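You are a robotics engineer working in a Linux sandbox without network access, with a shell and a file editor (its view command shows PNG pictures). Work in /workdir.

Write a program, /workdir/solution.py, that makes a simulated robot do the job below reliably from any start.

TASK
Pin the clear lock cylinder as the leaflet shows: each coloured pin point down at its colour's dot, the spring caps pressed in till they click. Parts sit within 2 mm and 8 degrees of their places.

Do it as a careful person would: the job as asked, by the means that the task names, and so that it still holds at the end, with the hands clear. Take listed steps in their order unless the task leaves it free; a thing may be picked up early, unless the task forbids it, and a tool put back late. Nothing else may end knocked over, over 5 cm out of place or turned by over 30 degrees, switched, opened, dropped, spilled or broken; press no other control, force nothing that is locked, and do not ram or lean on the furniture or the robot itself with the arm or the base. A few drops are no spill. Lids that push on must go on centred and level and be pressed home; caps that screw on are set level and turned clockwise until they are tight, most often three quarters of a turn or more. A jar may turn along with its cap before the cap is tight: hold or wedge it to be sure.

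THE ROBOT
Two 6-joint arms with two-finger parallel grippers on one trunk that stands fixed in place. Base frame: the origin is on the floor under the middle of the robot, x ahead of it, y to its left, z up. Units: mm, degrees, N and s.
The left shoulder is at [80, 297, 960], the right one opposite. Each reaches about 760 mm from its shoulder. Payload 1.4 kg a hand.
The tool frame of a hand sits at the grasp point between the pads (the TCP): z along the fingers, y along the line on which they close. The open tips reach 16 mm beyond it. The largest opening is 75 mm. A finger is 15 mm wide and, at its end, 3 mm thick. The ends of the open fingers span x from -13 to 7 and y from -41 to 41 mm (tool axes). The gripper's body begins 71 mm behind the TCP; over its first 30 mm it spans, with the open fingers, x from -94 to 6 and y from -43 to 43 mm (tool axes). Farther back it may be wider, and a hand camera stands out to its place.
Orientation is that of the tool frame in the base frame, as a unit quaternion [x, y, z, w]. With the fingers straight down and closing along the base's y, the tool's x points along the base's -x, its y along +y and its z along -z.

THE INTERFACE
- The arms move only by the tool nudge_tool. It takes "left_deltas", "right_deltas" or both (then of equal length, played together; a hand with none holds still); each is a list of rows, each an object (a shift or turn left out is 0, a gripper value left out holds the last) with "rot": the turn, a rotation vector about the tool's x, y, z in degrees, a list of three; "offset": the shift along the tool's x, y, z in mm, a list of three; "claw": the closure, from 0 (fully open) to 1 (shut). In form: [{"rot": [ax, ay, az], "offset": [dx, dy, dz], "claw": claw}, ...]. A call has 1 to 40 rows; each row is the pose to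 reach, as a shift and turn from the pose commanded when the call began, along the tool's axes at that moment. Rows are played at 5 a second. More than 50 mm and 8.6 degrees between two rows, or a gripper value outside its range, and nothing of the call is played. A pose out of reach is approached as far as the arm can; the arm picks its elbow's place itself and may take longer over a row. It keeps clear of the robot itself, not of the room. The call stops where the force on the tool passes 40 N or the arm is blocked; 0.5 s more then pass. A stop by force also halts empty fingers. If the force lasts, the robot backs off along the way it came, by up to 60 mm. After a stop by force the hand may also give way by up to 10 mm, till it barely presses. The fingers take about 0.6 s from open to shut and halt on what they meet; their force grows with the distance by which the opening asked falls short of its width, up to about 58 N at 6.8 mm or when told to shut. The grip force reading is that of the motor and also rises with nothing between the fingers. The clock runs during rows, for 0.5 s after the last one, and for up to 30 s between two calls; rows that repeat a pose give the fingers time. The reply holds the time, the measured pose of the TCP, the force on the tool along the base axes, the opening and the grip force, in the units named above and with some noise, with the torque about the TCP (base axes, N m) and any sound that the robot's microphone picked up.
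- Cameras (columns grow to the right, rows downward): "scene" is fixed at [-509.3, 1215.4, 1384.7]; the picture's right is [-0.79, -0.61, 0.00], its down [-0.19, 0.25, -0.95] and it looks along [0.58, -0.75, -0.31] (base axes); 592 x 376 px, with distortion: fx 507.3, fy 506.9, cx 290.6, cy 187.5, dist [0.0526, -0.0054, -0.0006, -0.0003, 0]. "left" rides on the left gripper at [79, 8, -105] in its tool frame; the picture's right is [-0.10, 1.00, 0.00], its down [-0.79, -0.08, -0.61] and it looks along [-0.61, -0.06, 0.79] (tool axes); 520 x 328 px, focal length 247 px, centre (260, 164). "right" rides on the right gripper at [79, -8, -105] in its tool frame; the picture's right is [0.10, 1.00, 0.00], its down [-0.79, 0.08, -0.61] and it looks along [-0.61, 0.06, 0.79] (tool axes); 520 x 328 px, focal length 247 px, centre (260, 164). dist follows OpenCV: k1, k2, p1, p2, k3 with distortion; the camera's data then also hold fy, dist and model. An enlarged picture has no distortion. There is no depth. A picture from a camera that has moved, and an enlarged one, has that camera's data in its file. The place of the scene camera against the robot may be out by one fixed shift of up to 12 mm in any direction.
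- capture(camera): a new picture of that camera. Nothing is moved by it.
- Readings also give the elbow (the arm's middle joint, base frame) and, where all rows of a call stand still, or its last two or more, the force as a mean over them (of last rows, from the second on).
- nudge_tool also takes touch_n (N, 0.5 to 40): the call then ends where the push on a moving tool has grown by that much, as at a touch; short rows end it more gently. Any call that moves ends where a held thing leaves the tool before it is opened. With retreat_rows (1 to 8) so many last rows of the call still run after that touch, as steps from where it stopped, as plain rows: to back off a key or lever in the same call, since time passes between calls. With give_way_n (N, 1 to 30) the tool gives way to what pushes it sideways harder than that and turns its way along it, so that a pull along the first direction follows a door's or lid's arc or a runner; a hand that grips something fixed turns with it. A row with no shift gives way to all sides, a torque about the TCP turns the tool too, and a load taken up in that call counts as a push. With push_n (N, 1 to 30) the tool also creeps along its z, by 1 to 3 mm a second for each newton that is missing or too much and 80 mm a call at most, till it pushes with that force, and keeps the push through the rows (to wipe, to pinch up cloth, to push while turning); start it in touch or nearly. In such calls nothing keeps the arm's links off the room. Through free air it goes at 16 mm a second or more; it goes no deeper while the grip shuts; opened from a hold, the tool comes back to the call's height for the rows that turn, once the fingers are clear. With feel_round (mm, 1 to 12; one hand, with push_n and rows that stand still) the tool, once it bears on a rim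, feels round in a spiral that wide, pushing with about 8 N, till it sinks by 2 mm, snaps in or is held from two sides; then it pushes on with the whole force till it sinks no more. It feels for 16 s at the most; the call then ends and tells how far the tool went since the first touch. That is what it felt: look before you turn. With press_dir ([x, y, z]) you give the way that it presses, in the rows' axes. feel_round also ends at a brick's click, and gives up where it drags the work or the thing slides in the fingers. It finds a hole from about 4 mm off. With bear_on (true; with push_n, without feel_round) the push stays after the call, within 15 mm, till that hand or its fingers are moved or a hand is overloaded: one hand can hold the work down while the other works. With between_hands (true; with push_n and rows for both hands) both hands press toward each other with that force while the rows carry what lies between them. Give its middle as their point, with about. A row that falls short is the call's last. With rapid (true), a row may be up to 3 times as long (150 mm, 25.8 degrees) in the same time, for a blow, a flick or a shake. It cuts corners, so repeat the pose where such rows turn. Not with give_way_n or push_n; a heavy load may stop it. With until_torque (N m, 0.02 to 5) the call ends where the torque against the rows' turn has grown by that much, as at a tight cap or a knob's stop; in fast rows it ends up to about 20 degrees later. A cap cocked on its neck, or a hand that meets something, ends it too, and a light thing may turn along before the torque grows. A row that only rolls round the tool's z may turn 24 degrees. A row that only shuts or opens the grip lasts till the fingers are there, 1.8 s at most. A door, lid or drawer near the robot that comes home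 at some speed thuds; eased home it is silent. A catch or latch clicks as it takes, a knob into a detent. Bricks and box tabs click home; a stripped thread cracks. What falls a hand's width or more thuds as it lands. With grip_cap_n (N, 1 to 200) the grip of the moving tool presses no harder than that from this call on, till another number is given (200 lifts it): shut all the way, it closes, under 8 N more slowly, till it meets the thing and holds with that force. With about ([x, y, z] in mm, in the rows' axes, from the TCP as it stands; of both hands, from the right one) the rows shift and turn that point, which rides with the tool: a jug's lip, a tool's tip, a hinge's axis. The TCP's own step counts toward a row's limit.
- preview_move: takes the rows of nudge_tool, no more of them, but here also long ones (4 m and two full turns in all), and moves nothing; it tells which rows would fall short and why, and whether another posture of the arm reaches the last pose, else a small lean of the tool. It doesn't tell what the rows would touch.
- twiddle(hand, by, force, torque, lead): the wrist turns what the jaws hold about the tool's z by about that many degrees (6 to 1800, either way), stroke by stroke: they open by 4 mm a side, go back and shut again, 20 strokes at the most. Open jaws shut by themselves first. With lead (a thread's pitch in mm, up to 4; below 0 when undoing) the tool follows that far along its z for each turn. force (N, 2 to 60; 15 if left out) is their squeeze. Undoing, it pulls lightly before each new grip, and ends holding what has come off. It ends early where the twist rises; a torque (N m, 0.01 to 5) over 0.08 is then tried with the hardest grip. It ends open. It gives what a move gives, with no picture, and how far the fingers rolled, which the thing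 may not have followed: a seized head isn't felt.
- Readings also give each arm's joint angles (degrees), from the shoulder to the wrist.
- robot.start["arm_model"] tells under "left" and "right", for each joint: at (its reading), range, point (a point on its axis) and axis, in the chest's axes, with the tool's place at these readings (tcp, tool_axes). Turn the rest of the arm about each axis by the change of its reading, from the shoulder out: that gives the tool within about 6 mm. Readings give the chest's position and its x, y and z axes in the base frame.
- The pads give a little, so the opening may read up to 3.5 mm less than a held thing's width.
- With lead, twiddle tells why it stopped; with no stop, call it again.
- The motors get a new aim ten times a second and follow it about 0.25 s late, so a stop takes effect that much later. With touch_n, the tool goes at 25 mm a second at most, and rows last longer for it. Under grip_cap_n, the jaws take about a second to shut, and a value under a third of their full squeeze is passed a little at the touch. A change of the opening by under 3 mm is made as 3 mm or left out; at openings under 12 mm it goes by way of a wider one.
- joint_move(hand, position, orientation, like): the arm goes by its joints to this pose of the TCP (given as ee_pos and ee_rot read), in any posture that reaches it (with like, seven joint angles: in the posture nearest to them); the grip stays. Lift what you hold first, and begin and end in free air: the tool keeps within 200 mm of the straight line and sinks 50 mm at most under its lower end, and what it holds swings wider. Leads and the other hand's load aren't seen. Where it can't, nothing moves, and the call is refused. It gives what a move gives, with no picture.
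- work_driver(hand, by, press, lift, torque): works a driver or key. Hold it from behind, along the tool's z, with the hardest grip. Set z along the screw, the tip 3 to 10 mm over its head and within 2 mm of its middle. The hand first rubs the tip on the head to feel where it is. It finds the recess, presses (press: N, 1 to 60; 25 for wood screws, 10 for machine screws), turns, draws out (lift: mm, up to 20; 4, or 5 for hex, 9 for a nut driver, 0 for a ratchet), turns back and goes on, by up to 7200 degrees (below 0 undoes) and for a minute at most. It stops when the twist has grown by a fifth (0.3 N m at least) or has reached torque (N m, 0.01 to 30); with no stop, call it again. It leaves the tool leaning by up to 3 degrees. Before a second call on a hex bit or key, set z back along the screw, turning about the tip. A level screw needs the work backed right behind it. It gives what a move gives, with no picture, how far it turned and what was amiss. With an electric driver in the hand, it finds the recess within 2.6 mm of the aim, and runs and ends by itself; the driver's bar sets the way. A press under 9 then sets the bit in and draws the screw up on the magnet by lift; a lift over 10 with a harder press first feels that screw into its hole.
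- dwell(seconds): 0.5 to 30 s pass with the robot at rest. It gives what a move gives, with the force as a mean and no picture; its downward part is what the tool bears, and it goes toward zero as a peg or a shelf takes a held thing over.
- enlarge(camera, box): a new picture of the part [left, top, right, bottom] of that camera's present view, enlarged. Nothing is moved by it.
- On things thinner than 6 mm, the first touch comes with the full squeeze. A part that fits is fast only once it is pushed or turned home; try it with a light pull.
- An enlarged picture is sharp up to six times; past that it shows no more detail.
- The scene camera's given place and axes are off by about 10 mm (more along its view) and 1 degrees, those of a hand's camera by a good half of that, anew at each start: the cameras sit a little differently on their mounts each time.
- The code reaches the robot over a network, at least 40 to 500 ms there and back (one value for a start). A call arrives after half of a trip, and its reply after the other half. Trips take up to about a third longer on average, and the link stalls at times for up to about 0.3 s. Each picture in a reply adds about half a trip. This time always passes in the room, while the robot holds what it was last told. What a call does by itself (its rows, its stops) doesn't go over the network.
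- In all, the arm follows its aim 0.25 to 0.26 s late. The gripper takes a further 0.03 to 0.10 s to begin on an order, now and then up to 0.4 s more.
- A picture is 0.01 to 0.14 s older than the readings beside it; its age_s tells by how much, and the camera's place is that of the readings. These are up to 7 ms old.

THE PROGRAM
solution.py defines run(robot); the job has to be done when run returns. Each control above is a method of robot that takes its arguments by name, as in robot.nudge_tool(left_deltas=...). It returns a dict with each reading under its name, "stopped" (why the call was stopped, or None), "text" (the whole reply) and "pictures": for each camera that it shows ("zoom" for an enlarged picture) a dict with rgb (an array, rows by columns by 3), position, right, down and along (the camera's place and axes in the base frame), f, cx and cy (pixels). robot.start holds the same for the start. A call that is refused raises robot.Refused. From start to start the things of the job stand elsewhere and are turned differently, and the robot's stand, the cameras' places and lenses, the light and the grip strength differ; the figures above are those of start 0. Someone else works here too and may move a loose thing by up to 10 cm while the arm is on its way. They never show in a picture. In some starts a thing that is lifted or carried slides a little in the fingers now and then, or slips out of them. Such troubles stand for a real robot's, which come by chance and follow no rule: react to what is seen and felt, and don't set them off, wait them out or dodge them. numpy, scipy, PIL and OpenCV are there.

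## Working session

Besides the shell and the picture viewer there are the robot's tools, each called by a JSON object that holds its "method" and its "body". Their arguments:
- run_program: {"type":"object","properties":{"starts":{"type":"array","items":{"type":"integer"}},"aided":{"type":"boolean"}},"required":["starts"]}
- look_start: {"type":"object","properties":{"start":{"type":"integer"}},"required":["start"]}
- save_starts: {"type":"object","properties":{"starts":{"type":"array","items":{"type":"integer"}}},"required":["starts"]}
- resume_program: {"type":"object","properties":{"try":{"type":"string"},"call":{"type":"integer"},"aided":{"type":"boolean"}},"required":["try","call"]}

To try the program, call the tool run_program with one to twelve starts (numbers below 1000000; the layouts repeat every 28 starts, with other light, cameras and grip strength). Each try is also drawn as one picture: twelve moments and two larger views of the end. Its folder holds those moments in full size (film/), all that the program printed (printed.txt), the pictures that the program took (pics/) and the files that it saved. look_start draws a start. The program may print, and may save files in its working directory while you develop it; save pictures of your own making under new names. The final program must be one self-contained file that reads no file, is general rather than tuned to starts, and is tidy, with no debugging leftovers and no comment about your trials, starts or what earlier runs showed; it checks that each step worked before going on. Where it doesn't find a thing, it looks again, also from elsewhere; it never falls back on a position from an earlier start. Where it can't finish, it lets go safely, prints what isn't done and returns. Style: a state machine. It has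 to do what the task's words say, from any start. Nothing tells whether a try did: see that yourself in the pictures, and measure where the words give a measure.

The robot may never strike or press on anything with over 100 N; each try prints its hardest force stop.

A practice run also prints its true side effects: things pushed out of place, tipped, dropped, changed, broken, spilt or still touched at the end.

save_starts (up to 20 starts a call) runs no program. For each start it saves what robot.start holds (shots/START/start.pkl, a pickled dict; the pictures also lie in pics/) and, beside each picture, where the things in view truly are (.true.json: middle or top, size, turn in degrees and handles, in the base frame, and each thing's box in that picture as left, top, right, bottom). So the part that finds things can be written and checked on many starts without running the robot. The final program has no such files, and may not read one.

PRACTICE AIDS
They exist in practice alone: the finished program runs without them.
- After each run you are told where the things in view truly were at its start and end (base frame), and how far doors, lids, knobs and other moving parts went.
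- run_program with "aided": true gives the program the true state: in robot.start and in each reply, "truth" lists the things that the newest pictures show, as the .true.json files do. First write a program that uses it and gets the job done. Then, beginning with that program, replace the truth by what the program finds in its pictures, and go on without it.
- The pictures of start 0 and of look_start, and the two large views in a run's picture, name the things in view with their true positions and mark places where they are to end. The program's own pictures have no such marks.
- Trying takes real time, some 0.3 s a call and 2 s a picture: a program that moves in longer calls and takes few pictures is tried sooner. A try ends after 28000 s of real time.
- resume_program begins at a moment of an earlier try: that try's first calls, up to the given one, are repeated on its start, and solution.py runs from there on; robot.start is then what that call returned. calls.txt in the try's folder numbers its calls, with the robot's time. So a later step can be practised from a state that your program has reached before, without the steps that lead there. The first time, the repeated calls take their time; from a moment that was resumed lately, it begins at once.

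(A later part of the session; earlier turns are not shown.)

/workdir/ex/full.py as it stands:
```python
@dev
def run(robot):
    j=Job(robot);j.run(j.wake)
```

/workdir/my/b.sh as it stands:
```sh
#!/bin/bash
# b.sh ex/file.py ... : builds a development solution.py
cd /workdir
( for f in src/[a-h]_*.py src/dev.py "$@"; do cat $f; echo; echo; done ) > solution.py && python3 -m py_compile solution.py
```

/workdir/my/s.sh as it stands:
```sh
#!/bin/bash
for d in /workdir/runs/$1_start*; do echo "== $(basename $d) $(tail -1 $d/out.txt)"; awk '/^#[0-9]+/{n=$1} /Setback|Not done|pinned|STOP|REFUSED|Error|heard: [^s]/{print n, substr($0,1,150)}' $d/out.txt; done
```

```bash
cd /workdir && cat src/b_edges.py src/z_run.py; df -h . | tail -1; du -sh runs
```

```text
# ---------------------------------------------------------------- pictures and edge fitting


class View:
    """One picture, with the camera's pose and the pixels that the hand hides."""

    def __init__(self, picture, camera=None, hidden=()):
        self.rgb = picture['rgb']
        self.f = picture['f']
        self.centre = np.array([picture['cx'], picture['cy']]) - .5
        self.size = np.array(self.rgb.shape[1::-1])
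        self.camera = camera
        self.free = np.ones(self.rgb.shape[:2], np.uint8)
        self.hide(hidden)

    def hide(self, bodies):
        for body in bodies:
            hull = cv2.convexHull(np.clip(self.pixels(body), -2e4, 2e4).astype(np.int32))
            cv2.fillConvexPoly(self.free, hull, 0)

    @property
    def eye(self):
        return self.camera[:3, 3]

    def smooth(self):
        return cv2.GaussianBlur(self.rgb.astype(np.float32), (0, 0), .8)

    def pixels(self, local):
        return local[..., :2] / np.maximum(local[..., 2:], 1) * self.f + self.centre

    def project(self, points):
        return self.pixels((np.asarray(points) - self.eye) @ self.camera[:3, :3])

    def ray(self, pixel):
        flat = (np.asarray(pixel, float) - self.centre) / self.f
        return unit(np.concatenate([flat, np.ones_like(flat[..., :1])], -1) @ self.camera[:3, :3].T)

    def at_height(self, pixel, z):
        ray = self.ray(pixel)
        return self.eye + ray * ((z - self.eye[2]) / np.minimum(ray[..., 2], -1e-3))[..., None]

    def scale(self, point):
        """Pixels to the millimetre at a point."""
        return self.f / np.maximum((np.asarray(point) - self.eye) @ self.camera[:3, 2], 1)

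    def shows(self, pixel, margin=3):
        inside = ((pixel > margin) & (pixel < self.size - 1 - margin)).all(-1)
        index = np.clip(pixel, 0, self.size - 1).astype(int)
        return inside & (self.free[index[..., 1], index[..., 0]] > 0)


def joined(upper, lower):
    """Two pictures put together with their exposures matched, rows and columns swapped."""
    gain = np.sqrt(np.median((upper[-2:] + 1.) / (lower[:2] + 1.)))
    whole = np.clip(np.vstack([upper / gain, lower * gain]), 0, 255).astype(np.uint8)
    return np.ascontiguousarray(whole.swapaxes(0, 1))


def sample(image, pixels):
    pixels = np.asarray(pixels, np.float32)
    flat = pixels.reshape(-1, 2)
    padded = np.resize(flat, (len(flat) // 512 + 1, 512, 2))
    values = cv2.remap(image, padded, None, cv2.INTER_LINEAR, borderMode=cv2.BORDER_REPLICATE)
    values = values.reshape(-1, *image.shape[2:])[:len(flat)]
    return values.reshape(*pixels.shape[:-1], *image.shape[2:])


def behind(points, eye, boxes):
    """Which points a box (low corner, high corner) hides from the eye."""
    boxes = np.asarray(boxes, float)
    way = (eye - points)[:, None] + 1e-9
    a = (boxes[:, :3] + .3 - points[:, None]) / way
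    b = (boxes[:, 3:] - .3 - points[:, None]) / way
    near, far = np.minimum(a, b).max(2), np.maximum(a, b).min(2)
    return ((near < far) & (far > 0) & (near < 1)).any(1)


def behind_rods(points, eye, rods):
    """Which points a rod (middle, axis, half length, radius) hides from the eye."""
    if not len(rods):
        return np.zeros(len(points), bool)
    middle, axis, half, radius = map(np.array, zip(*rods))
    start, way = eye - middle, points - eye
    level, climb = (start * axis).sum(1), way @ axis.T + 1e-9
    a = (way**2).sum(1)[:, None] - climb**2
    b = way @ start.T - climb * level
    root = np.sqrt(np.maximum(b**2 - a * ((start**2).sum(1) - level**2 - radius**2), 0))
    ends = (-half - level) / climb, (half - level) / climb
    near = np.maximum((-b - root) / a, np.minimum(*ends))
    far = np.minimum((root - b) / a, np.maximum(*ends))
    return ((near < far) & (far > 0) & (near < 1)).any(1)


class Edges:
    """Points on a model's edges: place, tangent, brighter side and the two faces' normals."""

    def __init__(self):
        self.rows = np.zeros((0, 5, 3))

    def add(self, points, tangents, faces, bright=(0, 0, 0)):
        new = np.stack(np.broadcast_arrays(points, unit(tangents), bright, faces[0], faces[-1]), 1)
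        self.rows = np.concatenate([self.rows, new])

    def line(self, a, b, count, faces, bright=(0, 0, 0)):
        points = np.linspace(a, b, count + 2)[1:-1]
        self.add(points, np.subtract(b, a), faces, bright)

    def circle(self, middle, radius, normal, count, outside=0):
        a = np.arange(count)[:, None] * 2 * np.pi / count
        u = unit(np.cross(normal, (.3, .5, .8)))
        out = np.cos(a) * u + np.sin(a) * np.cross(normal, u)
        self.add(middle + radius * out, np.cross(normal, out), [normal], outside * out)

    def box(self, box, spacing, outside=0, uprights=0):
        x0, y0, _, x1, y1, z = box
        corners, sides = [(x0, y0), (x1, y0), (x1, y1), (x0, y1)], [-EY, EX, EY, -EX]
        for i in range(4):
            a, b = np.array([*corners[i], z]), np.array([*corners[i - 3], z])
            self.line(a, b, max(1, int(norm(a - b) / spacing)), [EZ, sides[i]], outside * sides[i])
            if uprights:
                self.line([*corners[i], MAT_Z + 5], a, uprights, [sides[i - 1], sides[i]])

    def facing(self, eye):
        toward = eye - self.rows[:, :1]
        return self.rows[((toward * self.rows[:, 3:]).sum(2) > 0).any(1), :3]


def screened(points, eye, boxes=(*HOLDER_BLOCKS, RACK_BLOCK, *POSTS)):
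    """Which points the lock or the board's fixtures hide from the eye."""
    housing = PLINTH, TOWER, block(LOCK_X, 40, 28, 63, 76)
    return behind(points, eye, boxes) | behind(Lock.from_kit(points), Lock.from_kit(eye), housing)


def board_edges():
    edges = Edges()
    edges.box((BOARD[0] + 2, BOARD[2] + 2, 0, BOARD[1] - 2, BOARD[3] - 2, MAT_Z), 12, 1)
    for box in HOLDER_BLOCKS:
        edges.box(box, 8, -1)
    for box in [RACK_BLOCK, *POSTS]:
        edges.box(box, 8, -1, 3)
    for x, y in HOLDERS:
        edges.circle((x, y, HOLDER_Z), 6.3, EZ, 10, 1)
    for x, y in RACK:
        edges.circle((x, y, RACK_Z), 6.2, EZ, 8, 1)
    return edges


def lock_edges():
    edges = Edges()
    edges.box(PLINTH, 12)
    edges.box(TOWER, 6)
    for y in CHAMBERS:
        edges.circle((DOT_X, y, DOT_Z), 5, EZ, 12, -1)
        edges.circle((LOCK_X, y, LOCK_TOP), 6.45, EZ, 12)
    arc = np.radians(np.arange(5, 65, 9))[:, None]
    for x, side in ((TOWER[0], -EX), (TOWER[3], EX)):
        edges.line((x, LOCK_FRONT, LOCK_TOP - 2), (x, LOCK_BACK, LOCK_TOP - 2), 20, [side])
        out = np.cos(arc) * side + np.sin(arc) * EZ
        for y, end in ((LOCK_FRONT, -EY), (LOCK_BACK, EY)):
            foot, top = np.array([x, y, 92]), np.array([x, y, LOCK_TOP])
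            edges.line(foot, top, 7, [end, side])
            edges.line(foot - 1.6 * end, top - 1.6 * end, 7, [-end, side])
            edges.add((LOCK_X, y, BORE_Z) + 34 * out, np.cross(EY, out), [end, out])
            edges.line((LOCK_X, y, 23) + 34 * side, (LOCK_X, y, BORE_Z) + 34 * side, 6, [end])
    for y, end in ((LOCK_FRONT, -EY), (LOCK_BACK, EY)):
        edges.circle((LOCK_X, y, BORE_Z), BORE_R, end, 24)
    return edges


BOARD_EDGES, LOCK_EDGES = board_edges(), lock_edges()


class Trace:
    """A rigid model's edges in one view. place(x) takes them into the camera's frame."""

    STEP = .5

    def __init__(self, view, image, rows, place, x):
        self.view, self.place = view, place
        frame = place(x)
        at = view.pixels(apply(frame, rows[:, 0]))
        seen = view.shows(at)
        rows, self.at = rows[seen], at[seen]
        self.points = rows[:, 0]
        along = unit(view.pixels(apply(frame, rows[:, 0] + .1 * rows[:, 1])) - self.at)
        self.across, self.along = along[:, ::-1] * (1, -1), along
        bright = view.pixels(apply(frame, rows[:, 0] + .1 * rows[:, 2])) - self.at
        self.sign = np.sign((bright * self.across).sum(1)) * rows[:, 2].any(1)
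        self.slopes = np.stack([self.offsets(x + .01 * e) / .01 for e in np.eye(len(x))], 1)
        self.image = image

    def offsets(self, x):
        moved = self.view.pixels(apply(self.place(x), self.points))
        return ((moved - self.at) * self.across).sum(1)

    def contrast(self, reach):
        """Edge strength across each point, from -reach to reach pixels."""
        steps = np.arange(-reach - self.STEP, reach + 1.1 * self.STEP, self.STEP)
        line = self.at[:, None] + self.across[:, None] * steps[:, None]
        values = sum(sample(self.image, line + k * self.along[:, None]) for k in (-1.2, 0, 1.2)) / 3
        strength = norm(values[:, 2:] - values[:, :-2])
        rising = values[:, 2:].max(2) - values[:, :-2].max(2)
        return strength * np.where(rising * self.sign[:, None] < 0, .1, 1)


def best_guess(contrast, slopes, spread, reach, draws=500):
    """Searches the prior for the step that lays most points on edges."""
    rng = np.random.default_rng(0)
    ridge = np.maximum(contrast - .7 * cv2.blur(contrast, (17, 1)), 0)
    reward = (ridge / (ridge + 5)).astype(np.float32)
    pick = rng.permutation(len(slopes))[:260]
    reward, slopes = reward[pick], slopes[pick]
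    root, rows = np.linalg.cholesky(spread), np.arange(len(pick))
    best = np.zeros((1, len(spread)))
    for width in (1, .5, .25, .12):
        tries = best[rng.integers(len(best), size=draws)]
        tries = np.vstack([best, tries + width * rng.normal(size=tries.shape)])
        blurred = cv2.GaussianBlur(reward, (0, 1), max(1, width * reach * .3), sigmaY=.1)
        index = np.rint((tries @ root.T @ slopes.T + reach) / Trace.STEP).astype(int)
        within = (index >= 0) & (index < reward.shape[1])
        score = (blurred[rows, np.clip(index, 0, reward.shape[1] - 1)] * within).mean(1)
        best = tries[np.argsort(.002 * (tries**2).sum(1) - score)[:12]]
    return root @ best[0]


def nearest_edges(contrast, reach):
    """For each point the offset of its edge and how much that edge counts."""
    steps = np.arange(contrast.shape[1]) * Trace.STEP - reach
    left, middle, right = contrast[:, :-2], contrast[:, 1:-1], contrast[:, 2:]
    merit = np.sqrt(middle) * (middle >= left) * (middle > right) * np.exp(-(steps[1:-1] / reach)**2)
    rows, peak = np.arange(len(contrast)), merit.argmax(1)
    a, b, c = left[rows, peak], middle[rows, peak], right[rows, peak]
    fine = np.clip(.5 * (a - c) / np.minimum(a - 2 * b + c, -1e-6), -1, 1)
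    return steps[peak + 1] + Trace.STEP * fine, np.clip((b - 3) / 10, 0, 1) * (merit.max(1) > 0)


def fit_edges(views, outline, place, spread, search=True, slack=.7):
    """Fits a model to edges in the views.

    x is the model's unknown step, with prior covariance spread; place(x, view) is the model's
    pose in the view's camera and outline(eye, x, view) its edges as seen from there.
    Returns x, the information that the pictures gave, and the share of points on edges.
    """
    x, images = np.zeros(len(spread)), [view.smooth() for view in views]

    def trace():
        traces = [Trace(view, image, outline(inv(place(x, view))[:3, 3], x, view),
                        lambda step, view=view: place(step, view), x)
                  for view, image in zip(views, images)]
        return traces, np.concatenate([t.slopes for t in traces])

    traces, slopes = trace()
    if len(slopes) < 12:
        return x, np.zeros_like(spread), 0.
    doubt = np.percentile(np.sqrt((slopes @ spread * slopes).sum(1)), 80)
    if search and doubt > .8:
        reach = int(np.clip(3 * doubt, 3, 30))
        x = best_guess(np.concatenate([t.contrast(reach) for t in traces]), slopes, spread, reach)
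    for reach in (4, 3, 2, 2):
        traces, slopes = trace()
        if len(slopes) < 12:
            return x, np.zeros_like(spread), 0.
        miss, trust = nearest_edges(np.concatenate([t.contrast(reach) for t in traces]), reach)
        step = np.zeros_like(x)
        for _ in range(3):
            left = miss - slopes @ step
            weight = trust / (1 + (left / (.5 * reach * slack))**2)**2 / slack**2
            information = slopes.T @ (slopes * weight[:, None])
            step = np.linalg.solve(information + inv(spread),
                                   slopes.T @ (weight * miss) - inv(spread) @ x)
        x = x + step
    return x, information, float(np.mean(np.sqrt(trust) * (np.abs(left) < 1.2 * slack)))


def fit_camera(views, camera, spread, rods=(), slip=.3):
    """Corrects a camera's pose by those edges of board and lock that the rods don't hide.

    The lock may have slid by about slip mm. Returns what fit_edges does, and the lock's frame.
    """
    of_lock = [copy.copy(view) for view in views]

    def model(x, view):
        return Lock.slid(*x[6:]) if view in of_lock else pose()

    def place(x, view):
        return inv(camera @ twist(x[:6])) @ model(x, view)

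    def outline(eye, x, view):
        rows = (LOCK_EDGES if view in of_lock else BOARD_EDGES).facing(eye)
        rows = rows[view.shows(view.pixels(apply(place(x, view), rows[:, 0])))]
        points, eye = apply(model(x, view), rows[:, 0]), apply(model(x, view), eye)
        return rows[~screened(points, eye) & ~behind_rods(points, eye, rods)]

    sliding = np.diag([slip, slip, slip / 2])**2
    x, both, share = fit_edges(views + of_lock, outline, place, block_diag(spread, sliding))
    information = both[:6, :6] - both[:6, 6:] @ np.linalg.solve(both[6:, 6:] + inv(sliding), both[6:, :6])
    return x[:6], information, share, Lock.slid(*x[6:])


def round_spots(view):
    """Small ellipses in a picture: column, row, long diameter, and whether dark inside."""
    value = cv2.resize(view.smooth().max(2), None, fx=2, fy=2, interpolation=cv2.INTER_CUBIC)
    found = []
    for level in range(50, 240, 18):
        contours, nesting = cv2.findContours((value > level).astype(np.uint8), cv2.RETR_CCOMP,
                                             cv2.CHAIN_APPROX_NONE)
        for k, contour in enumerate(contours):
            if not 18 < len(contour) < 200:
                continue
            middle, axes, slant = cv2.fitEllipse(contour)
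            if not 4 < min(axes) > max(axes) / 4:
                continue
            radii = norm((contour[:, 0] - middle) @ turn([0, 0, slant])[:2, :2] * 2 / axes)
            if np.abs(radii - 1).max() * min(axes) < 2.4:
                found.append((*(np.array(middle) - .5) / 2, max(axes) / 2, nesting[0, k, 3] >= 0))
    found, spots = np.array(found).reshape(-1, 4), []
    while len(found):
        same = norm(found[:, :2] - found[0, :2]) < 2
        if same.sum() > 1:
            spots.append(np.median(found[same], 0))
        found = found[~same]
    return np.array(spots).reshape(-1, 4)


MARKS = np.array([(x, y, HOLDER_Z) for x, y in HOLDERS] + [(x, y, RACK_Z) for x, y in RACK]
                 + [(DOT_X, y, DOT_Z) for y in CHAMBERS], float)
MARK_IS_HOLE = MARKS[:, 0] != DOT_X


def find_kit(view):
    """The camera's pose from the kit's holes and dots, given only its rough height and slope."""
    spots, guesses = round_spots(view), {}
    alike = (spots[:, 3:] == MARK_IS_HOLE)
    loose = np.diag(1 / np.array([30, 30, 30, 4, 4, 4.])**2)
    for spot, mark in zip(*np.nonzero(alike)):
        start = shifted(view.camera, MARKS[mark] - view.at_height(spots[spot, :2], MARKS[mark, 2]))
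        if not 7 < spots[spot, 2] * apply(inv(start), MARKS[mark])[2] / view.f < 18:
            continue
        x = np.zeros(6)
        for reach in (8, 8, 6, 4, 2):
            at, *moved = [view.pixels(apply(inv(start @ twist(x + .01 * e)), MARKS))
                          for e in np.eye(7, 6, -1)]
            i, j = np.nonzero(alike & (norm(spots[:, None, :2] - at) < reach))
            if len(i) < 3:
                break
            slopes = ((np.stack(moved, -1) - at[..., None]) / .01)[j].reshape(-1, 6)
            x = x + np.linalg.solve(slopes.T @ slopes + loose,
                                    slopes.T @ (spots[i, :2] - at[j]).ravel() - loose @ x)
        if len(i) >= 7:
            guesses[tuple(i), tuple(j)] = start @ twist(x)
    best, best_share = None, .45
    for pairs in sorted(guesses, key=lambda pairs: -len(pairs[0]))[:4]:
        x, _, share, _ = fit_camera([view], guesses[pairs], np.diag([2, 2, 2, .4, .4, .4])**2)
        if share > best_share:
            best, best_share = guesses[pairs] @ twist(x), share
    return best
def run(robot):
    job = Job(robot)
    job.run(job.wake)
/dev/vda        252G   23G   59G  29% /
21G	runs
```

```bash
cd /workdir && my/b.sh ex/full.py && wc -l solution.py && python3 -c "print([(k,k%28) for k in (141,159,163,166,153,155,157,160,162,164)])"
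```

```text
2683 solution.py
[(141, 1), (159, 19), (163, 23), (166, 26), (153, 13), (155, 15), (157, 17), (160, 20), (162, 22), (164, 24)]
```

{"method": "run_program", "body": {"starts": [141,159,163,166,153,155,157,160,162,164]}}

```text
start 141: the program ran to its end; ended at 1716 s after 879 calls; force stops 0; side effects: none; picture: runs/041_start141/film.png
truly, at the start (base frame, mm): cylinder core middle [579.0, -310.0, 777.0], turned 21.0 degrees; giant key middle [682.0, -231.0, 780.0], turned -90.0 degrees; green key pin middle [455.0, 113.0, 763.0], turned -65.0 degrees; driver pin middle [621.0, 301.0, 746.0], turned -6.0 degrees; purple key pin middle [540.0, 135.0, 768.0], turned -90.0 degrees; driver pin middle [650.0, 210.0, 761.0], turned 1.0 degrees; orange key pin middle [500.0, 287.0, 765.0], turned -112.0 degrees; driver pin middle [562.0, 95.0, 761.0], turned 44.0 degrees; red key pin middle [482.0, 245.0, 760.0], turned -90.0 degrees; driver pin middle [674.0, 305.0, 746.0], turned -179.0 degrees; yellow key pin middle [461.0, 204.0, 762.0], turned 48.0 degrees; driver pin middle [683.0, 190.0, 761.0], turned -90.0 degrees; blue key pin middle [540.0, 190.0, 766.0], turned -90.0 degrees; driver pin middle [691.0, 103.0, 761.0], turned 25.0 degrees; spring cap middle [478.0, 68.0, 771.0], turned -90.0 degrees; spring cap middle [396.0, 57.0, 747.0], turned -19.0 degrees
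truly, at the end (base frame, mm): cylinder core middle [594.0, -18.0, 798.0], turned -90.0 degrees; giant key middle [594.0, -50.0, 793.0], turned -90.0 degrees; green key pin middle [594.0, 36.0, 810.0], turned -76.0 degrees; driver pin middle [594.0, -54.0, 833.0], turned 78.0 degrees; purple key pin middle [593.0, 19.0, 806.0], turned -101.0 degrees; driver pin middle [593.0, 18.0, 833.0], turned -18.0 degrees; orange key pin middle [593.0, 0.0, 809.0], turned -151.0 degrees; driver pin middle [594.0, 36.0, 833.0], turned 36.0 degrees; red key pin middle [594.0, -17.0, 813.0], turned -104.0 degrees; driver pin middle [594.0, -36.0, 833.0], turned 43.0 degrees; yellow key pin middle [594.0, -36.0, 812.0], turned -41.0 degrees; driver pin middle [594.0, -18.0, 833.0], turned -104.0 degrees; blue key pin middle [593.0, -54.0, 807.0], turned -104.0 degrees; driver pin middle [594.0, -1.0, 833.0], turned 13.0 degrees; spring cap middle [594.0, 18.0, 863.0], turned -105.0 degrees; spring cap middle [594.0, 36.0, 863.0], turned 107.0 degrees

start 159: the program ran to its end; ended at 1261 s after 745 calls; force stops 0; side effects: none; picture: runs/041_start159/film.png
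truly, at the start (base frame, mm): cylinder core middle [495.0, -304.0, 780.0], turned -90.0 degrees; giant key middle [682.0, -281.0, 780.0], turned -90.0 degrees; green key pin middle [482.0, 85.0, 763.0], turned -90.0 degrees; driver pin middle [588.0, 254.0, 750.0], turned -74.0 degrees; purple key pin middle [568.0, 59.0, 768.0], turned 64.0 degrees; driver pin middle [643.0, 125.0, 761.0], turned -94.0 degrees; orange key pin middle [540.0, 195.0, 765.0], turned -90.0 degrees; driver pin middle [584.0, 103.0, 761.0], turned 28.0 degrees; red key pin middle [515.0, 272.0, 750.0], turned -64.0 degrees; driver pin middle [726.0, 161.0, 761.0], turned -150.0 degrees; yellow key pin middle [428.0, 119.0, 746.0], turned -89.0 degrees; driver pin middle [683.0, 140.0, 761.0], turned -90.0 degrees; blue key pin middle [540.0, 140.0, 766.0], turned -90.0 degrees; driver pin middle [722.0, 51.0, 761.0], turned 0.0 degrees; spring cap middle [478.0, 18.0, 771.0], turned -90.0 degrees; spring cap middle [478.0, -24.0, 771.0], turned -90.0 degrees
truly, at the end (base frame, mm): cylinder core middle [594.0, -69.0, 798.0], turned -90.0 degrees; giant key middle [595.0, -101.0, 793.0], turned -90.0 degrees; green key pin middle [594.0, -15.0, 810.0], turned -104.0 degrees; driver pin middle [595.0, -15.0, 833.0], turned -96.0 degrees; purple key pin middle [594.0, -32.0, 806.0], turned 76.0 degrees; driver pin middle [594.0, -69.0, 833.0], turned -104.0 degrees; orange key pin middle [595.0, -50.0, 809.0], turned -105.0 degrees; driver pin middle [594.0, -33.0, 833.0], turned 18.0 degrees; red key pin middle [594.0, -68.0, 813.0], turned -120.0 degrees; driver pin middle [595.0, -51.0, 833.0], turned -157.0 degrees; yellow key pin middle [595.0, -87.0, 812.0], turned 166.0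 degrees; driver pin middle [594.0, -87.0, 833.0], turned -72.0 degrees; blue key pin middle [594.0, -105.0, 807.0], turned -120.0 degrees; driver pin middle [594.0, -105.0, 833.0], turned -57.0 degrees; spring cap middle [594.0, -15.0, 863.0], turned -107.0 degrees; spring cap middle [594.0, -33.0, 863.0], turned -92.0 degrees

start 163: the program ran to its end; ended at 1151 s after 720 calls; force stops 0; side effects: none; picture: runs/041_start163/film.png
truly, at the start (base frame, mm): cylinder core middle [495.0, -204.0, 780.0], turned -90.0 degrees; giant key middle [682.0, -181.0, 780.0], turned -90.0 degrees; green key pin middle [482.0, 185.0, 763.0], turned -90.0 degrees; driver pin middle [621.0, 356.0, 750.0], turned 50.0 degrees; purple key pin middle [521.0, 179.0, 768.0], turned -178.0 degrees; driver pin middle [588.0, 257.0, 761.0], turned 8.0 degrees; orange key pin middle [506.0, 382.0, 754.0], turned -68.0 degrees; driver pin middle [625.0, 185.0, 761.0], turned -90.0 degrees; red key pin middle [490.0, 315.0, 760.0], turned 154.0 degrees; driver pin middle [719.0, 349.0, 750.0], turned 103.0 degrees; yellow key pin middle [432.0, 217.0, 751.0], turned -68.0 degrees; driver pin middle [690.0, 258.0, 761.0], turned -49.0 degrees; blue key pin middle [540.0, 240.0, 766.0], turned -90.0 degrees; driver pin middle [683.0, 185.0, 761.0], turned -90.0 degrees; spring cap middle [492.0, 142.0, 758.0], turned 18.0 degrees; spring cap middle [478.0, 76.0, 771.0], turned -90.0 degrees
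truly, at the end (base frame, mm): cylinder core middle [595.0, 32.0, 798.0], turned -90.0 degrees; giant key middle [595.0, 0.0, 793.0], turned -90.0 degrees; green key pin middle [595.0, 86.0, 810.0], turned -91.0 degrees; driver pin middle [594.0, 86.0, 833.0], turned 50.0 degrees; purple key pin middle [595.0, 68.0, 806.0], turned 137.0 degrees; driver pin middle [595.0, 49.0, 833.0], turned -17.0 degrees; orange key pin middle [595.0, 50.0, 809.0], turned -78.0 degrees; driver pin middle [595.0, 13.0, 833.0], turned -129.0 degrees; red key pin middle [594.0, 32.0, 813.0], turned 124.0 degrees; driver pin middle [594.0, 67.0, 833.0], turned 68.0 degrees; yellow key pin middle [595.0, 14.0, 812.0], turned -88.0 degrees; driver pin middle [594.0, -4.0, 833.0], turned -76.0 degrees; blue key pin middle [594.0, -4.0, 807.0], turned -105.0 degrees; driver pin middle [594.0, 31.0, 833.0], turned -107.0 degrees; spring cap middle [595.0, 86.0, 863.0], turned -107.0 degrees; spring cap middle [595.0, 68.0, 863.0], turned -64.0 degrees

start 166: the program ran to its end; ended at 1313 s after 653 calls; force stops 0; side effects: none; picture: runs/041_start166/film.png
truly, at the start (base frame, mm): cylinder core middle [567.0, -384.0, 777.0], turned -96.0 degrees; giant key middle [632.0, -331.0, 780.0], turned -90.0 degrees; green key pin middle [398.0, 1.0, 763.0], turned 130.0 degrees; driver pin middle [607.0, 177.0, 761.0], turned 70.0 degrees; purple key pin middle [530.0, 19.0, 768.0], turned 99.0 degrees; driver pin middle [575.0, 90.0, 761.0], turned -90.0 degrees; orange key pin middle [491.0, 218.0, 754.0], turned -37.0 degrees; driver pin middle [575.0, 35.0, 761.0], turned -90.0 degrees; red key pin middle [454.0, 184.0, 760.0], turned 152.0 degrees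; driver pin middle [633.0, 145.0, 761.0], turned -90.0 degrees; yellow key pin middle [398.0, 116.0, 762.0], turned 29.0 degrees; driver pin middle [660.0, 73.0, 761.0], turned -151.0 degrees; blue key pin middle [493.0, 54.0, 766.0], turned -105.0 degrees; driver pin middle [633.0, 35.0, 761.0], turned -90.0 degrees; spring cap middle [404.0, -35.0, 758.0], turned 4.0 degrees; spring cap middle [360.0, -90.0, 747.0], turned -21.0 degrees
truly, at the end (base frame, mm): cylinder core middle [545.0, -118.0, 798.0], turned -90.0 degrees; driver pin middle [544.0, -119.0, 833.0], turned -111.0 degrees; orange key pin middle [544.0, -100.0, 809.0], turned -70.0 degrees; driver pin middle [545.0, -137.0, 833.0], turned -73.0 degrees; red key pin middle [545.0, -118.0, 813.0], turned 134.0 degrees; driver pin middle [545.0, -100.0, 833.0], turned -121.0 degrees; yellow key pin middle [545.0, -136.0, 812.0], turned -3.0 degrees; driver pin middle [545.0, -154.0, 833.0], turned -175.0 degrees; driver pin middle [545.0, -82.0, 833.0], turned -112.0 degrees; spring cap middle [545.0, -100.0, 863.0], turned 115.0 degrees; spring cap middle [545.0, -82.0, 863.0], turned 75.0 degrees; spring cap middle [545.0, -118.0, 863.0], turned -133.0 degrees; spring cap middle [545.0, -136.0, 863.0], turned -89.0 degrees; spring cap middle [545.0, -154.0, 863.0], turned 163.0 degrees

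start 153: the program ran to its end; ended at 1176 s after 648 calls; force stops 0; side effects: none; picture: runs/041_start153/film.png
truly, at the start (base frame, mm): cylinder core middle [395.0, -304.0, 780.0], turned -90.0 degrees; giant key middle [582.0, -281.0, 780.0], turned -90.0 degrees; green key pin middle [382.0, 85.0, 763.0], turned -90.0 degrees; driver pin middle [489.0, 179.0, 761.0], turned -143.0 degrees; purple key pin middle [438.0, 55.0, 768.0], turned 83.0 degrees; driver pin middle [525.0, 140.0, 761.0], turned -90.0 degrees; orange key pin middle [474.0, 226.0, 765.0], turned 48.0 degrees; driver pin middle [498.0, 102.0, 761.0], turned -30.0 degrees; red key pin middle [382.0, 214.0, 760.0], turned -99.0 degrees; driver pin middle [609.0, 238.0, 761.0], turned -62.0 degrees; yellow key pin middle [382.0, 140.0, 762.0], turned -90.0 degrees; driver pin middle [583.0, 140.0, 761.0], turned -90.0 degrees; blue key pin middle [440.0, 140.0, 766.0], turned -90.0 degrees; driver pin middle [601.0, 81.0, 761.0], turned 71.0 degrees; spring cap middle [312.0, 81.0, 747.0], turned 108.0 degrees; spring cap middle [378.0, -24.0, 771.0], turned -90.0 degrees
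truly, at the end (base frame, mm): cylinder core middle [495.0, -68.0, 798.0], turned -90.0 degrees; giant key middle [494.0, -100.0, 793.0], turned -90.0 degrees; driver pin middle [494.0, -51.0, 833.0], turned -105.0 degrees; orange key pin middle [494.0, -51.0, 809.0], turned 17.0 degrees; driver pin middle [495.0, -33.0, 833.0], turned -51.0 degrees; red key pin middle [494.0, -68.0, 813.0], turned -134.0 degrees; driver pin middle [495.0, -105.0, 833.0], turned -90.0 degrees; yellow key pin middle [495.0, -87.0, 812.0], turned -104.0 degrees; driver pin middle [495.0, -69.0, 833.0], turned -104.0 degrees; driver pin middle [494.0, -86.0, 833.0], turned 49.0 degrees; spring cap middle [495.0, -15.0, 863.0], turned -121.0 degrees; spring cap middle [495.0, -33.0, 863.0], turned -130.0 degrees; spring cap middle [495.0, -69.0, 863.0], turned 166.0 degrees; spring cap middle [495.0, -87.0, 863.0], turned -156.0 degrees; spring cap middle [495.0, -105.0, 863.0], turned -41.0 degrees; spring cap middle [495.0, -51.0, 863.0], turned -76.0 degrees

start 155: the program ran to its end; ended at 1154 s after 749 calls; force stops 0; side effects: none; picture: runs/041_start155/film.png
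truly, at the start (base frame, mm): cylinder core middle [495.0, -304.0, 780.0], turned -90.0 degrees; giant key middle [682.0, -281.0, 780.0], turned -90.0 degrees; green key pin middle [507.0, 99.0, 763.0], turned 44.0 degrees; driver pin middle [573.0, 197.0, 761.0], turned 145.0 degrees; purple key pin middle [540.0, 85.0, 768.0], turned -90.0 degrees; driver pin middle [597.0, 156.0, 761.0], turned -179.0 degrees; orange key pin middle [555.0, 251.0, 754.0], turned -170.0 degrees; driver pin middle [610.0, 53.0, 761.0], turned 172.0 degrees; red key pin middle [506.0, 256.0, 750.0], turned 53.0 degrees; driver pin middle [729.0, 177.0, 761.0], turned -150.0 degrees; yellow key pin middle [433.0, 143.0, 751.0], turned 30.0 degrees; driver pin middle [683.0, 140.0, 761.0], turned -90.0 degrees; blue key pin middle [521.0, 148.0, 766.0], turned -17.0 degrees; driver pin middle [664.0, 47.0, 761.0], turned -15.0 degrees; spring cap middle [436.0, 23.0, 754.0], turned 172.0 degrees; spring cap middle [478.0, -24.0, 771.0], turned -90.0 degrees
truly, at the end (base frame, mm): cylinder core middle [594.0, -68.0, 798.0], turned -90.0 degrees; giant key middle [594.0, -100.0, 793.0], turned -90.0 degrees; green key pin middle [595.0, -14.0, 810.0], turned 36.0 degrees; driver pin middle [594.0, -15.0, 833.0], turned 127.0 degrees; purple key pin middle [595.0, -32.0, 806.0], turned -106.0 degrees; driver pin middle [594.0, -69.0, 833.0], turned 155.0 degrees; orange key pin middle [594.0, -50.0, 809.0], turned 167.0 degrees; driver pin middle [594.0, -51.0, 833.0], turned 165.0 degrees; red key pin middle [594.0, -68.0, 813.0], turned 3.0 degrees; driver pin middle [595.0, -32.0, 833.0], turned -164.0 degrees; yellow key pin middle [594.0, -87.0, 812.0], turned -18.0 degrees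; driver pin middle [595.0, -105.0, 833.0], turned -119.0 degrees; blue key pin middle [594.0, -104.0, 807.0], turned -56.0 degrees; driver pin middle [595.0, -86.0, 833.0], turned -25.0 degrees; spring cap middle [594.0, -14.0, 863.0], turned 130.0 degrees; spring cap middle [594.0, -32.0, 863.0], turned -107.0 degrees

start 157: the program ran to its end; ended at 1241 s after 711 calls; force stops 0; side effects: none; picture: runs/041_start157/film.png
truly, at the start (base frame, mm): cylinder core middle [488.0, -244.0, 777.0], turned 58.0 degrees; giant key middle [582.0, -181.0, 780.0], turned -90.0 degrees; green key pin middle [392.0, 148.0, 763.0], turned 75.0 degrees; driver pin middle [521.0, 370.0, 750.0], turned -91.0 degrees; purple key pin middle [440.0, 185.0, 768.0], turned -90.0 degrees; driver pin middle [492.0, 230.0, 761.0], turned 167.0 degrees; orange key pin middle [459.0, 362.0, 754.0], turned -45.0 degrees; driver pin middle [488.0, 163.0, 761.0], turned -102.0 degrees; red key pin middle [389.0, 352.0, 750.0], turned 46.0 degrees; driver pin middle [562.0, 267.0, 761.0], turned 153.0 degrees; yellow key pin middle [348.0, 202.0, 762.0], turned -55.0 degrees; driver pin middle [625.0, 232.0, 761.0], turned -117.0 degrees; blue key pin middle [440.0, 240.0, 766.0], turned -90.0 degrees; driver pin middle [564.0, 152.0, 761.0], turned 44.0 degrees; spring cap middle [378.0, 118.0, 771.0], turned -90.0 degrees; spring cap middle [378.0, 76.0, 771.0], turned -90.0 degrees
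truly, at the end (base frame, mm): cylinder core middle [495.0, 32.0, 798.0], turned -90.0 degrees; giant key middle [495.0, 0.0, 793.0], turned -90.0 degrees; green key pin middle [495.0, 85.0, 810.0], turned 126.0 degrees; driver pin middle [494.0, 86.0, 833.0], turned -122.0 degrees; purple key pin middle [494.0, 68.0, 806.0], turned -128.0 degrees; driver pin middle [495.0, 68.0, 833.0], turned 140.0 degrees; orange key pin middle [495.0, 49.0, 809.0], turned -74.0 degrees; driver pin middle [494.0, -5.0, 833.0], turned -106.0 degrees; red key pin middle [495.0, 32.0, 813.0], turned -51.0 degrees; driver pin middle [495.0, 14.0, 833.0], turned 123.0 degrees; yellow key pin middle [495.0, 13.0, 812.0], turned -86.0 degrees; driver pin middle [496.0, 49.0, 833.0], turned -135.0 degrees; blue key pin middle [494.0, -5.0, 807.0], turned -102.0 degrees; driver pin middle [495.0, 32.0, 833.0], turned 37.0 degrees; spring cap middle [495.0, 85.0, 863.0], turned -75.0 degrees; spring cap middle [495.0, 67.0, 863.0], turned -88.0 degrees

start 160: the program ran to its end; ended at 1207 s after 696 calls; force stops 0; side effects: none; picture: runs/041_start160/film.png
truly, at the start (base frame, mm): cylinder core middle [495.0, -304.0, 780.0], turned -90.0 degrees; giant key middle [682.0, -281.0, 780.0], turned -90.0 degrees; green key pin middle [442.0, 73.0, 763.0], turned 161.0 degrees; driver pin middle [578.0, 166.0, 761.0], turned -173.0 degrees; purple key pin middle [540.0, 85.0, 768.0], turned -90.0 degrees; driver pin middle [591.0, 135.0, 757.0], turned -92.0 degrees; orange key pin middle [538.0, 287.0, 754.0], turned 27.0 degrees; driver pin middle [593.0, 100.0, 761.0], turned 133.0 degrees; red key pin middle [476.0, 271.0, 750.0], turned 102.0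 degrees; driver pin middle [632.0, 161.0, 761.0], turned 92.0 degrees; yellow key pin middle [444.0, 135.0, 762.0], turned -165.0 degrees; driver pin middle [683.0, 140.0, 761.0], turned -90.0 degrees; blue key pin middle [540.0, 140.0, 766.0], turned -90.0 degrees; driver pin middle [673.0, 112.0, 761.0], turned -103.0 degrees; spring cap middle [431.0, 3.0, 747.0], turned 160.0 degrees; spring cap middle [478.0, -24.0, 771.0], turned -90.0 degrees
truly, at the end (base frame, mm): cylinder core middle [595.0, -68.0, 798.0], turned -90.0 degrees; giant key middle [594.0, -100.0, 793.0], turned -90.0 degrees; green key pin middle [594.0, -14.0, 810.0], turned 139.0 degrees; driver pin middle [594.0, -15.0, 833.0], turned 176.0 degrees; purple key pin middle [594.0, -32.0, 806.0], turned -110.0 degrees; driver pin middle [594.0, -105.0, 833.0], turned -18.0 degrees; orange key pin middle [595.0, -51.0, 809.0], turned -12.0 degrees; driver pin middle [595.0, -33.0, 833.0], turned 124.0 degrees; red key pin middle [594.0, -69.0, 813.0], turned 74.0 degrees; driver pin middle [595.0, -51.0, 833.0], turned 66.0 degrees; yellow key pin middle [595.0, -86.0, 812.0], turned 156.0 degrees; driver pin middle [594.0, -69.0, 833.0], turned -102.0 degrees; blue key pin middle [594.0, -104.0, 807.0], turned -111.0 degrees; driver pin middle [595.0, -87.0, 833.0], turned -120.0 degrees; spring cap middle [595.0, -15.0, 863.0], turned 140.0 degrees; spring cap middle [595.0, -33.0, 863.0], turned -106.0 degrees

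start 162: the program ran to its end; ended at 1277 s after 695 calls; force stops 0; side effects: none; picture: runs/041_start162/film.png
truly, at the start (base frame, mm): cylinder core middle [489.0, -408.0, 777.0], turned -156.0 degrees; giant key middle [582.0, -331.0, 780.0], turned -90.0 degrees; green key pin middle [344.0, 24.0, 763.0], turned -87.0 degrees; driver pin middle [534.0, 171.0, 761.0], turned 170.0 degrees; purple key pin middle [440.0, 35.0, 768.0], turned -90.0 degrees; driver pin middle [498.0, 55.0, 761.0], turned 55.0 degrees; orange key pin middle [480.0, 206.0, 754.0], turned 34.0 degrees; driver pin middle [525.0, 35.0, 761.0], turned -90.0 degrees; red key pin middle [387.0, 239.0, 750.0], turned -127.0 degrees; driver pin middle [570.0, 219.0, 750.0], turned -91.0 degrees; yellow key pin middle [355.0, 127.0, 762.0], turned 112.0 degrees; driver pin middle [611.0, 50.0, 761.0], turned 165.0 degrees; blue key pin middle [469.0, 65.0, 766.0], turned 145.0 degrees; driver pin middle [583.0, 35.0, 761.0], turned -90.0 degrees; spring cap middle [420.0, -3.0, 758.0], turned 42.0 degrees; spring cap middle [378.0, -74.0, 771.0], turned -90.0 degrees
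truly, at the end (base frame, mm): cylinder core middle [495.0, -118.0, 798.0], turned -90.0 degrees; giant key middle [495.0, -150.0, 793.0], turned -90.0 degrees; green key pin middle [495.0, -64.0, 810.0], turned -105.0 degrees; driver pin middle [495.0, -82.0, 833.0], turned 153.0 degrees; purple key pin middle [494.0, -82.0, 806.0], turned -103.0 degrees; driver pin middle [495.0, -101.0, 833.0], turned 43.0 degrees; orange key pin middle [495.0, -100.0, 809.0], turned 5.0 degrees; driver pin middle [494.0, -154.0, 833.0], turned -101.0 degrees; red key pin middle [495.0, -118.0, 813.0], turned -158.0 degrees; driver pin middle [494.0, -64.0, 833.0], turned -120.0 degrees; yellow key pin middle [495.0, -136.0, 812.0], turned 69.0 degrees; driver pin middle [495.0, -136.0, 833.0], turned 170.0 degrees; blue key pin middle [495.0, -154.0, 807.0], turned 135.0 degrees; driver pin middle [495.0, -118.0, 833.0], turned -87.0 degrees; spring cap middle [495.0, -64.0, 863.0], turned 98.0 degrees; spring cap middle [495.0, -82.0, 863.0], turned -107.0 degrees

start 164: the program ran to its end; ended at 1306 s after 725 calls; force stops 0; side effects: none; picture: runs/041_start164/film.png
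truly, at the start (base frame, mm): cylinder core middle [515.0, -330.0, 777.0], turned 10.0 degrees; giant key middle [632.0, -231.0, 780.0], turned -90.0 degrees; green key pin middle [436.0, 117.0, 763.0], turned -54.0 degrees; driver pin middle [580.0, 266.0, 761.0], turned -22.0 degrees; purple key pin middle [488.0, 113.0, 768.0], turned -32.0 degrees; driver pin middle [575.0, 190.0, 761.0], turned -90.0 degrees; orange key pin middle [526.0, 318.0, 754.0], turned 168.0 degrees; driver pin middle [549.0, 133.0, 761.0], turned 74.0 degrees; red key pin middle [460.0, 301.0, 750.0], turned -87.0 degrees; driver pin middle [647.0, 302.0, 746.0], turned -5.0 degrees; yellow key pin middle [416.0, 170.0, 762.0], turned 73.0 degrees; driver pin middle [662.0, 193.0, 761.0], turned -85.0 degrees; blue key pin middle [516.0, 178.0, 766.0], turned 38.0 degrees; driver pin middle [599.0, 100.0, 761.0], turned 174.0 degrees; spring cap middle [428.0, 68.0, 771.0], turned -90.0 degrees; spring cap middle [378.0, 47.0, 753.0], turned 149.0 degrees
truly, at the end (base frame, mm): cylinder core middle [545.0, -19.0, 798.0], turned -90.0 degrees; giant key middle [544.0, -51.0, 793.0], turned -90.0 degrees; green key pin middle [545.0, 35.0, 810.0], turned -45.0 degrees; driver pin middle [544.0, -1.0, 833.0], turned -48.0 degrees; purple key pin middle [544.0, 17.0, 806.0], turned -48.0 degrees; driver pin middle [544.0, 35.0, 833.0], turned -109.0 degrees; orange key pin middle [545.0, 0.0, 809.0], turned 136.0 degrees; driver pin middle [545.0, -19.0, 833.0], turned 84.0 degrees; red key pin middle [545.0, -18.0, 813.0], turned -113.0 degrees; driver pin middle [544.0, -36.0, 833.0], turned -114.0 degrees; yellow key pin middle [545.0, -36.0, 812.0], turned 86.0 degrees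; driver pin middle [545.0, 17.0, 833.0], turned -102.0 degrees; blue key pin middle [544.0, -55.0, 807.0], turned 9.0 degrees; driver pin middle [544.0, -54.0, 833.0], turned -43.0 degrees; spring cap middle [545.0, 35.0, 863.0], turned -33.0 degrees; spring cap middle [545.0, -1.0, 863.0], turned 177.0 degrees
```

```bash
cd /workdir && my/s.sh 041
```

```text
== 041_start141 calls 879 real 2213 cpu 158
#491 Setback: the driver cannot be put in place as it is held
#506 Setback: the driver is not where it was seen
#597 Setback: the driver lies otherwise than was thought
#878 The cylinder is pinned.
== 041_start153 calls 648 real 1499 cpu 122
#647 The cylinder is pinned.
== 041_start155 calls 749 real 1637 cpu 103
#565 Setback: a cap did not click
#748 The cylinder is pinned.
== 041_start157 calls 711 real 1617 cpu 107
#710 The cylinder is pinned.
== 041_start159 calls 745 real 1648 cpu 106
#654 #654 STOP stopped in row 7 (right hand): the held thing left the tool; the commanded pose is now the measured one []
#654 Setback: the cap slipped out of the fingers
#744 The cylinder is pinned.
== 041_start160 calls 696 real 1575 cpu 115
#695 The cylinder is pinned.
== 041_start162 calls 695 real 1687 cpu 114
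#694 The cylinder is pinned.
== 041_start163 calls 720 real 1604 cpu 105
#306 Setback: the left hand cannot reach
#327 Setback: the left hand cannot reach
#719 The cylinder is pinned.
== 041_start164 calls 725 real 1685 cpu 134
#432 Setback: the driver is not where it was seen
#724 The cylinder is pinned.
== 041_start166 calls 653 real 1654 cpu 144
#652 The cylinder is pinned.
```

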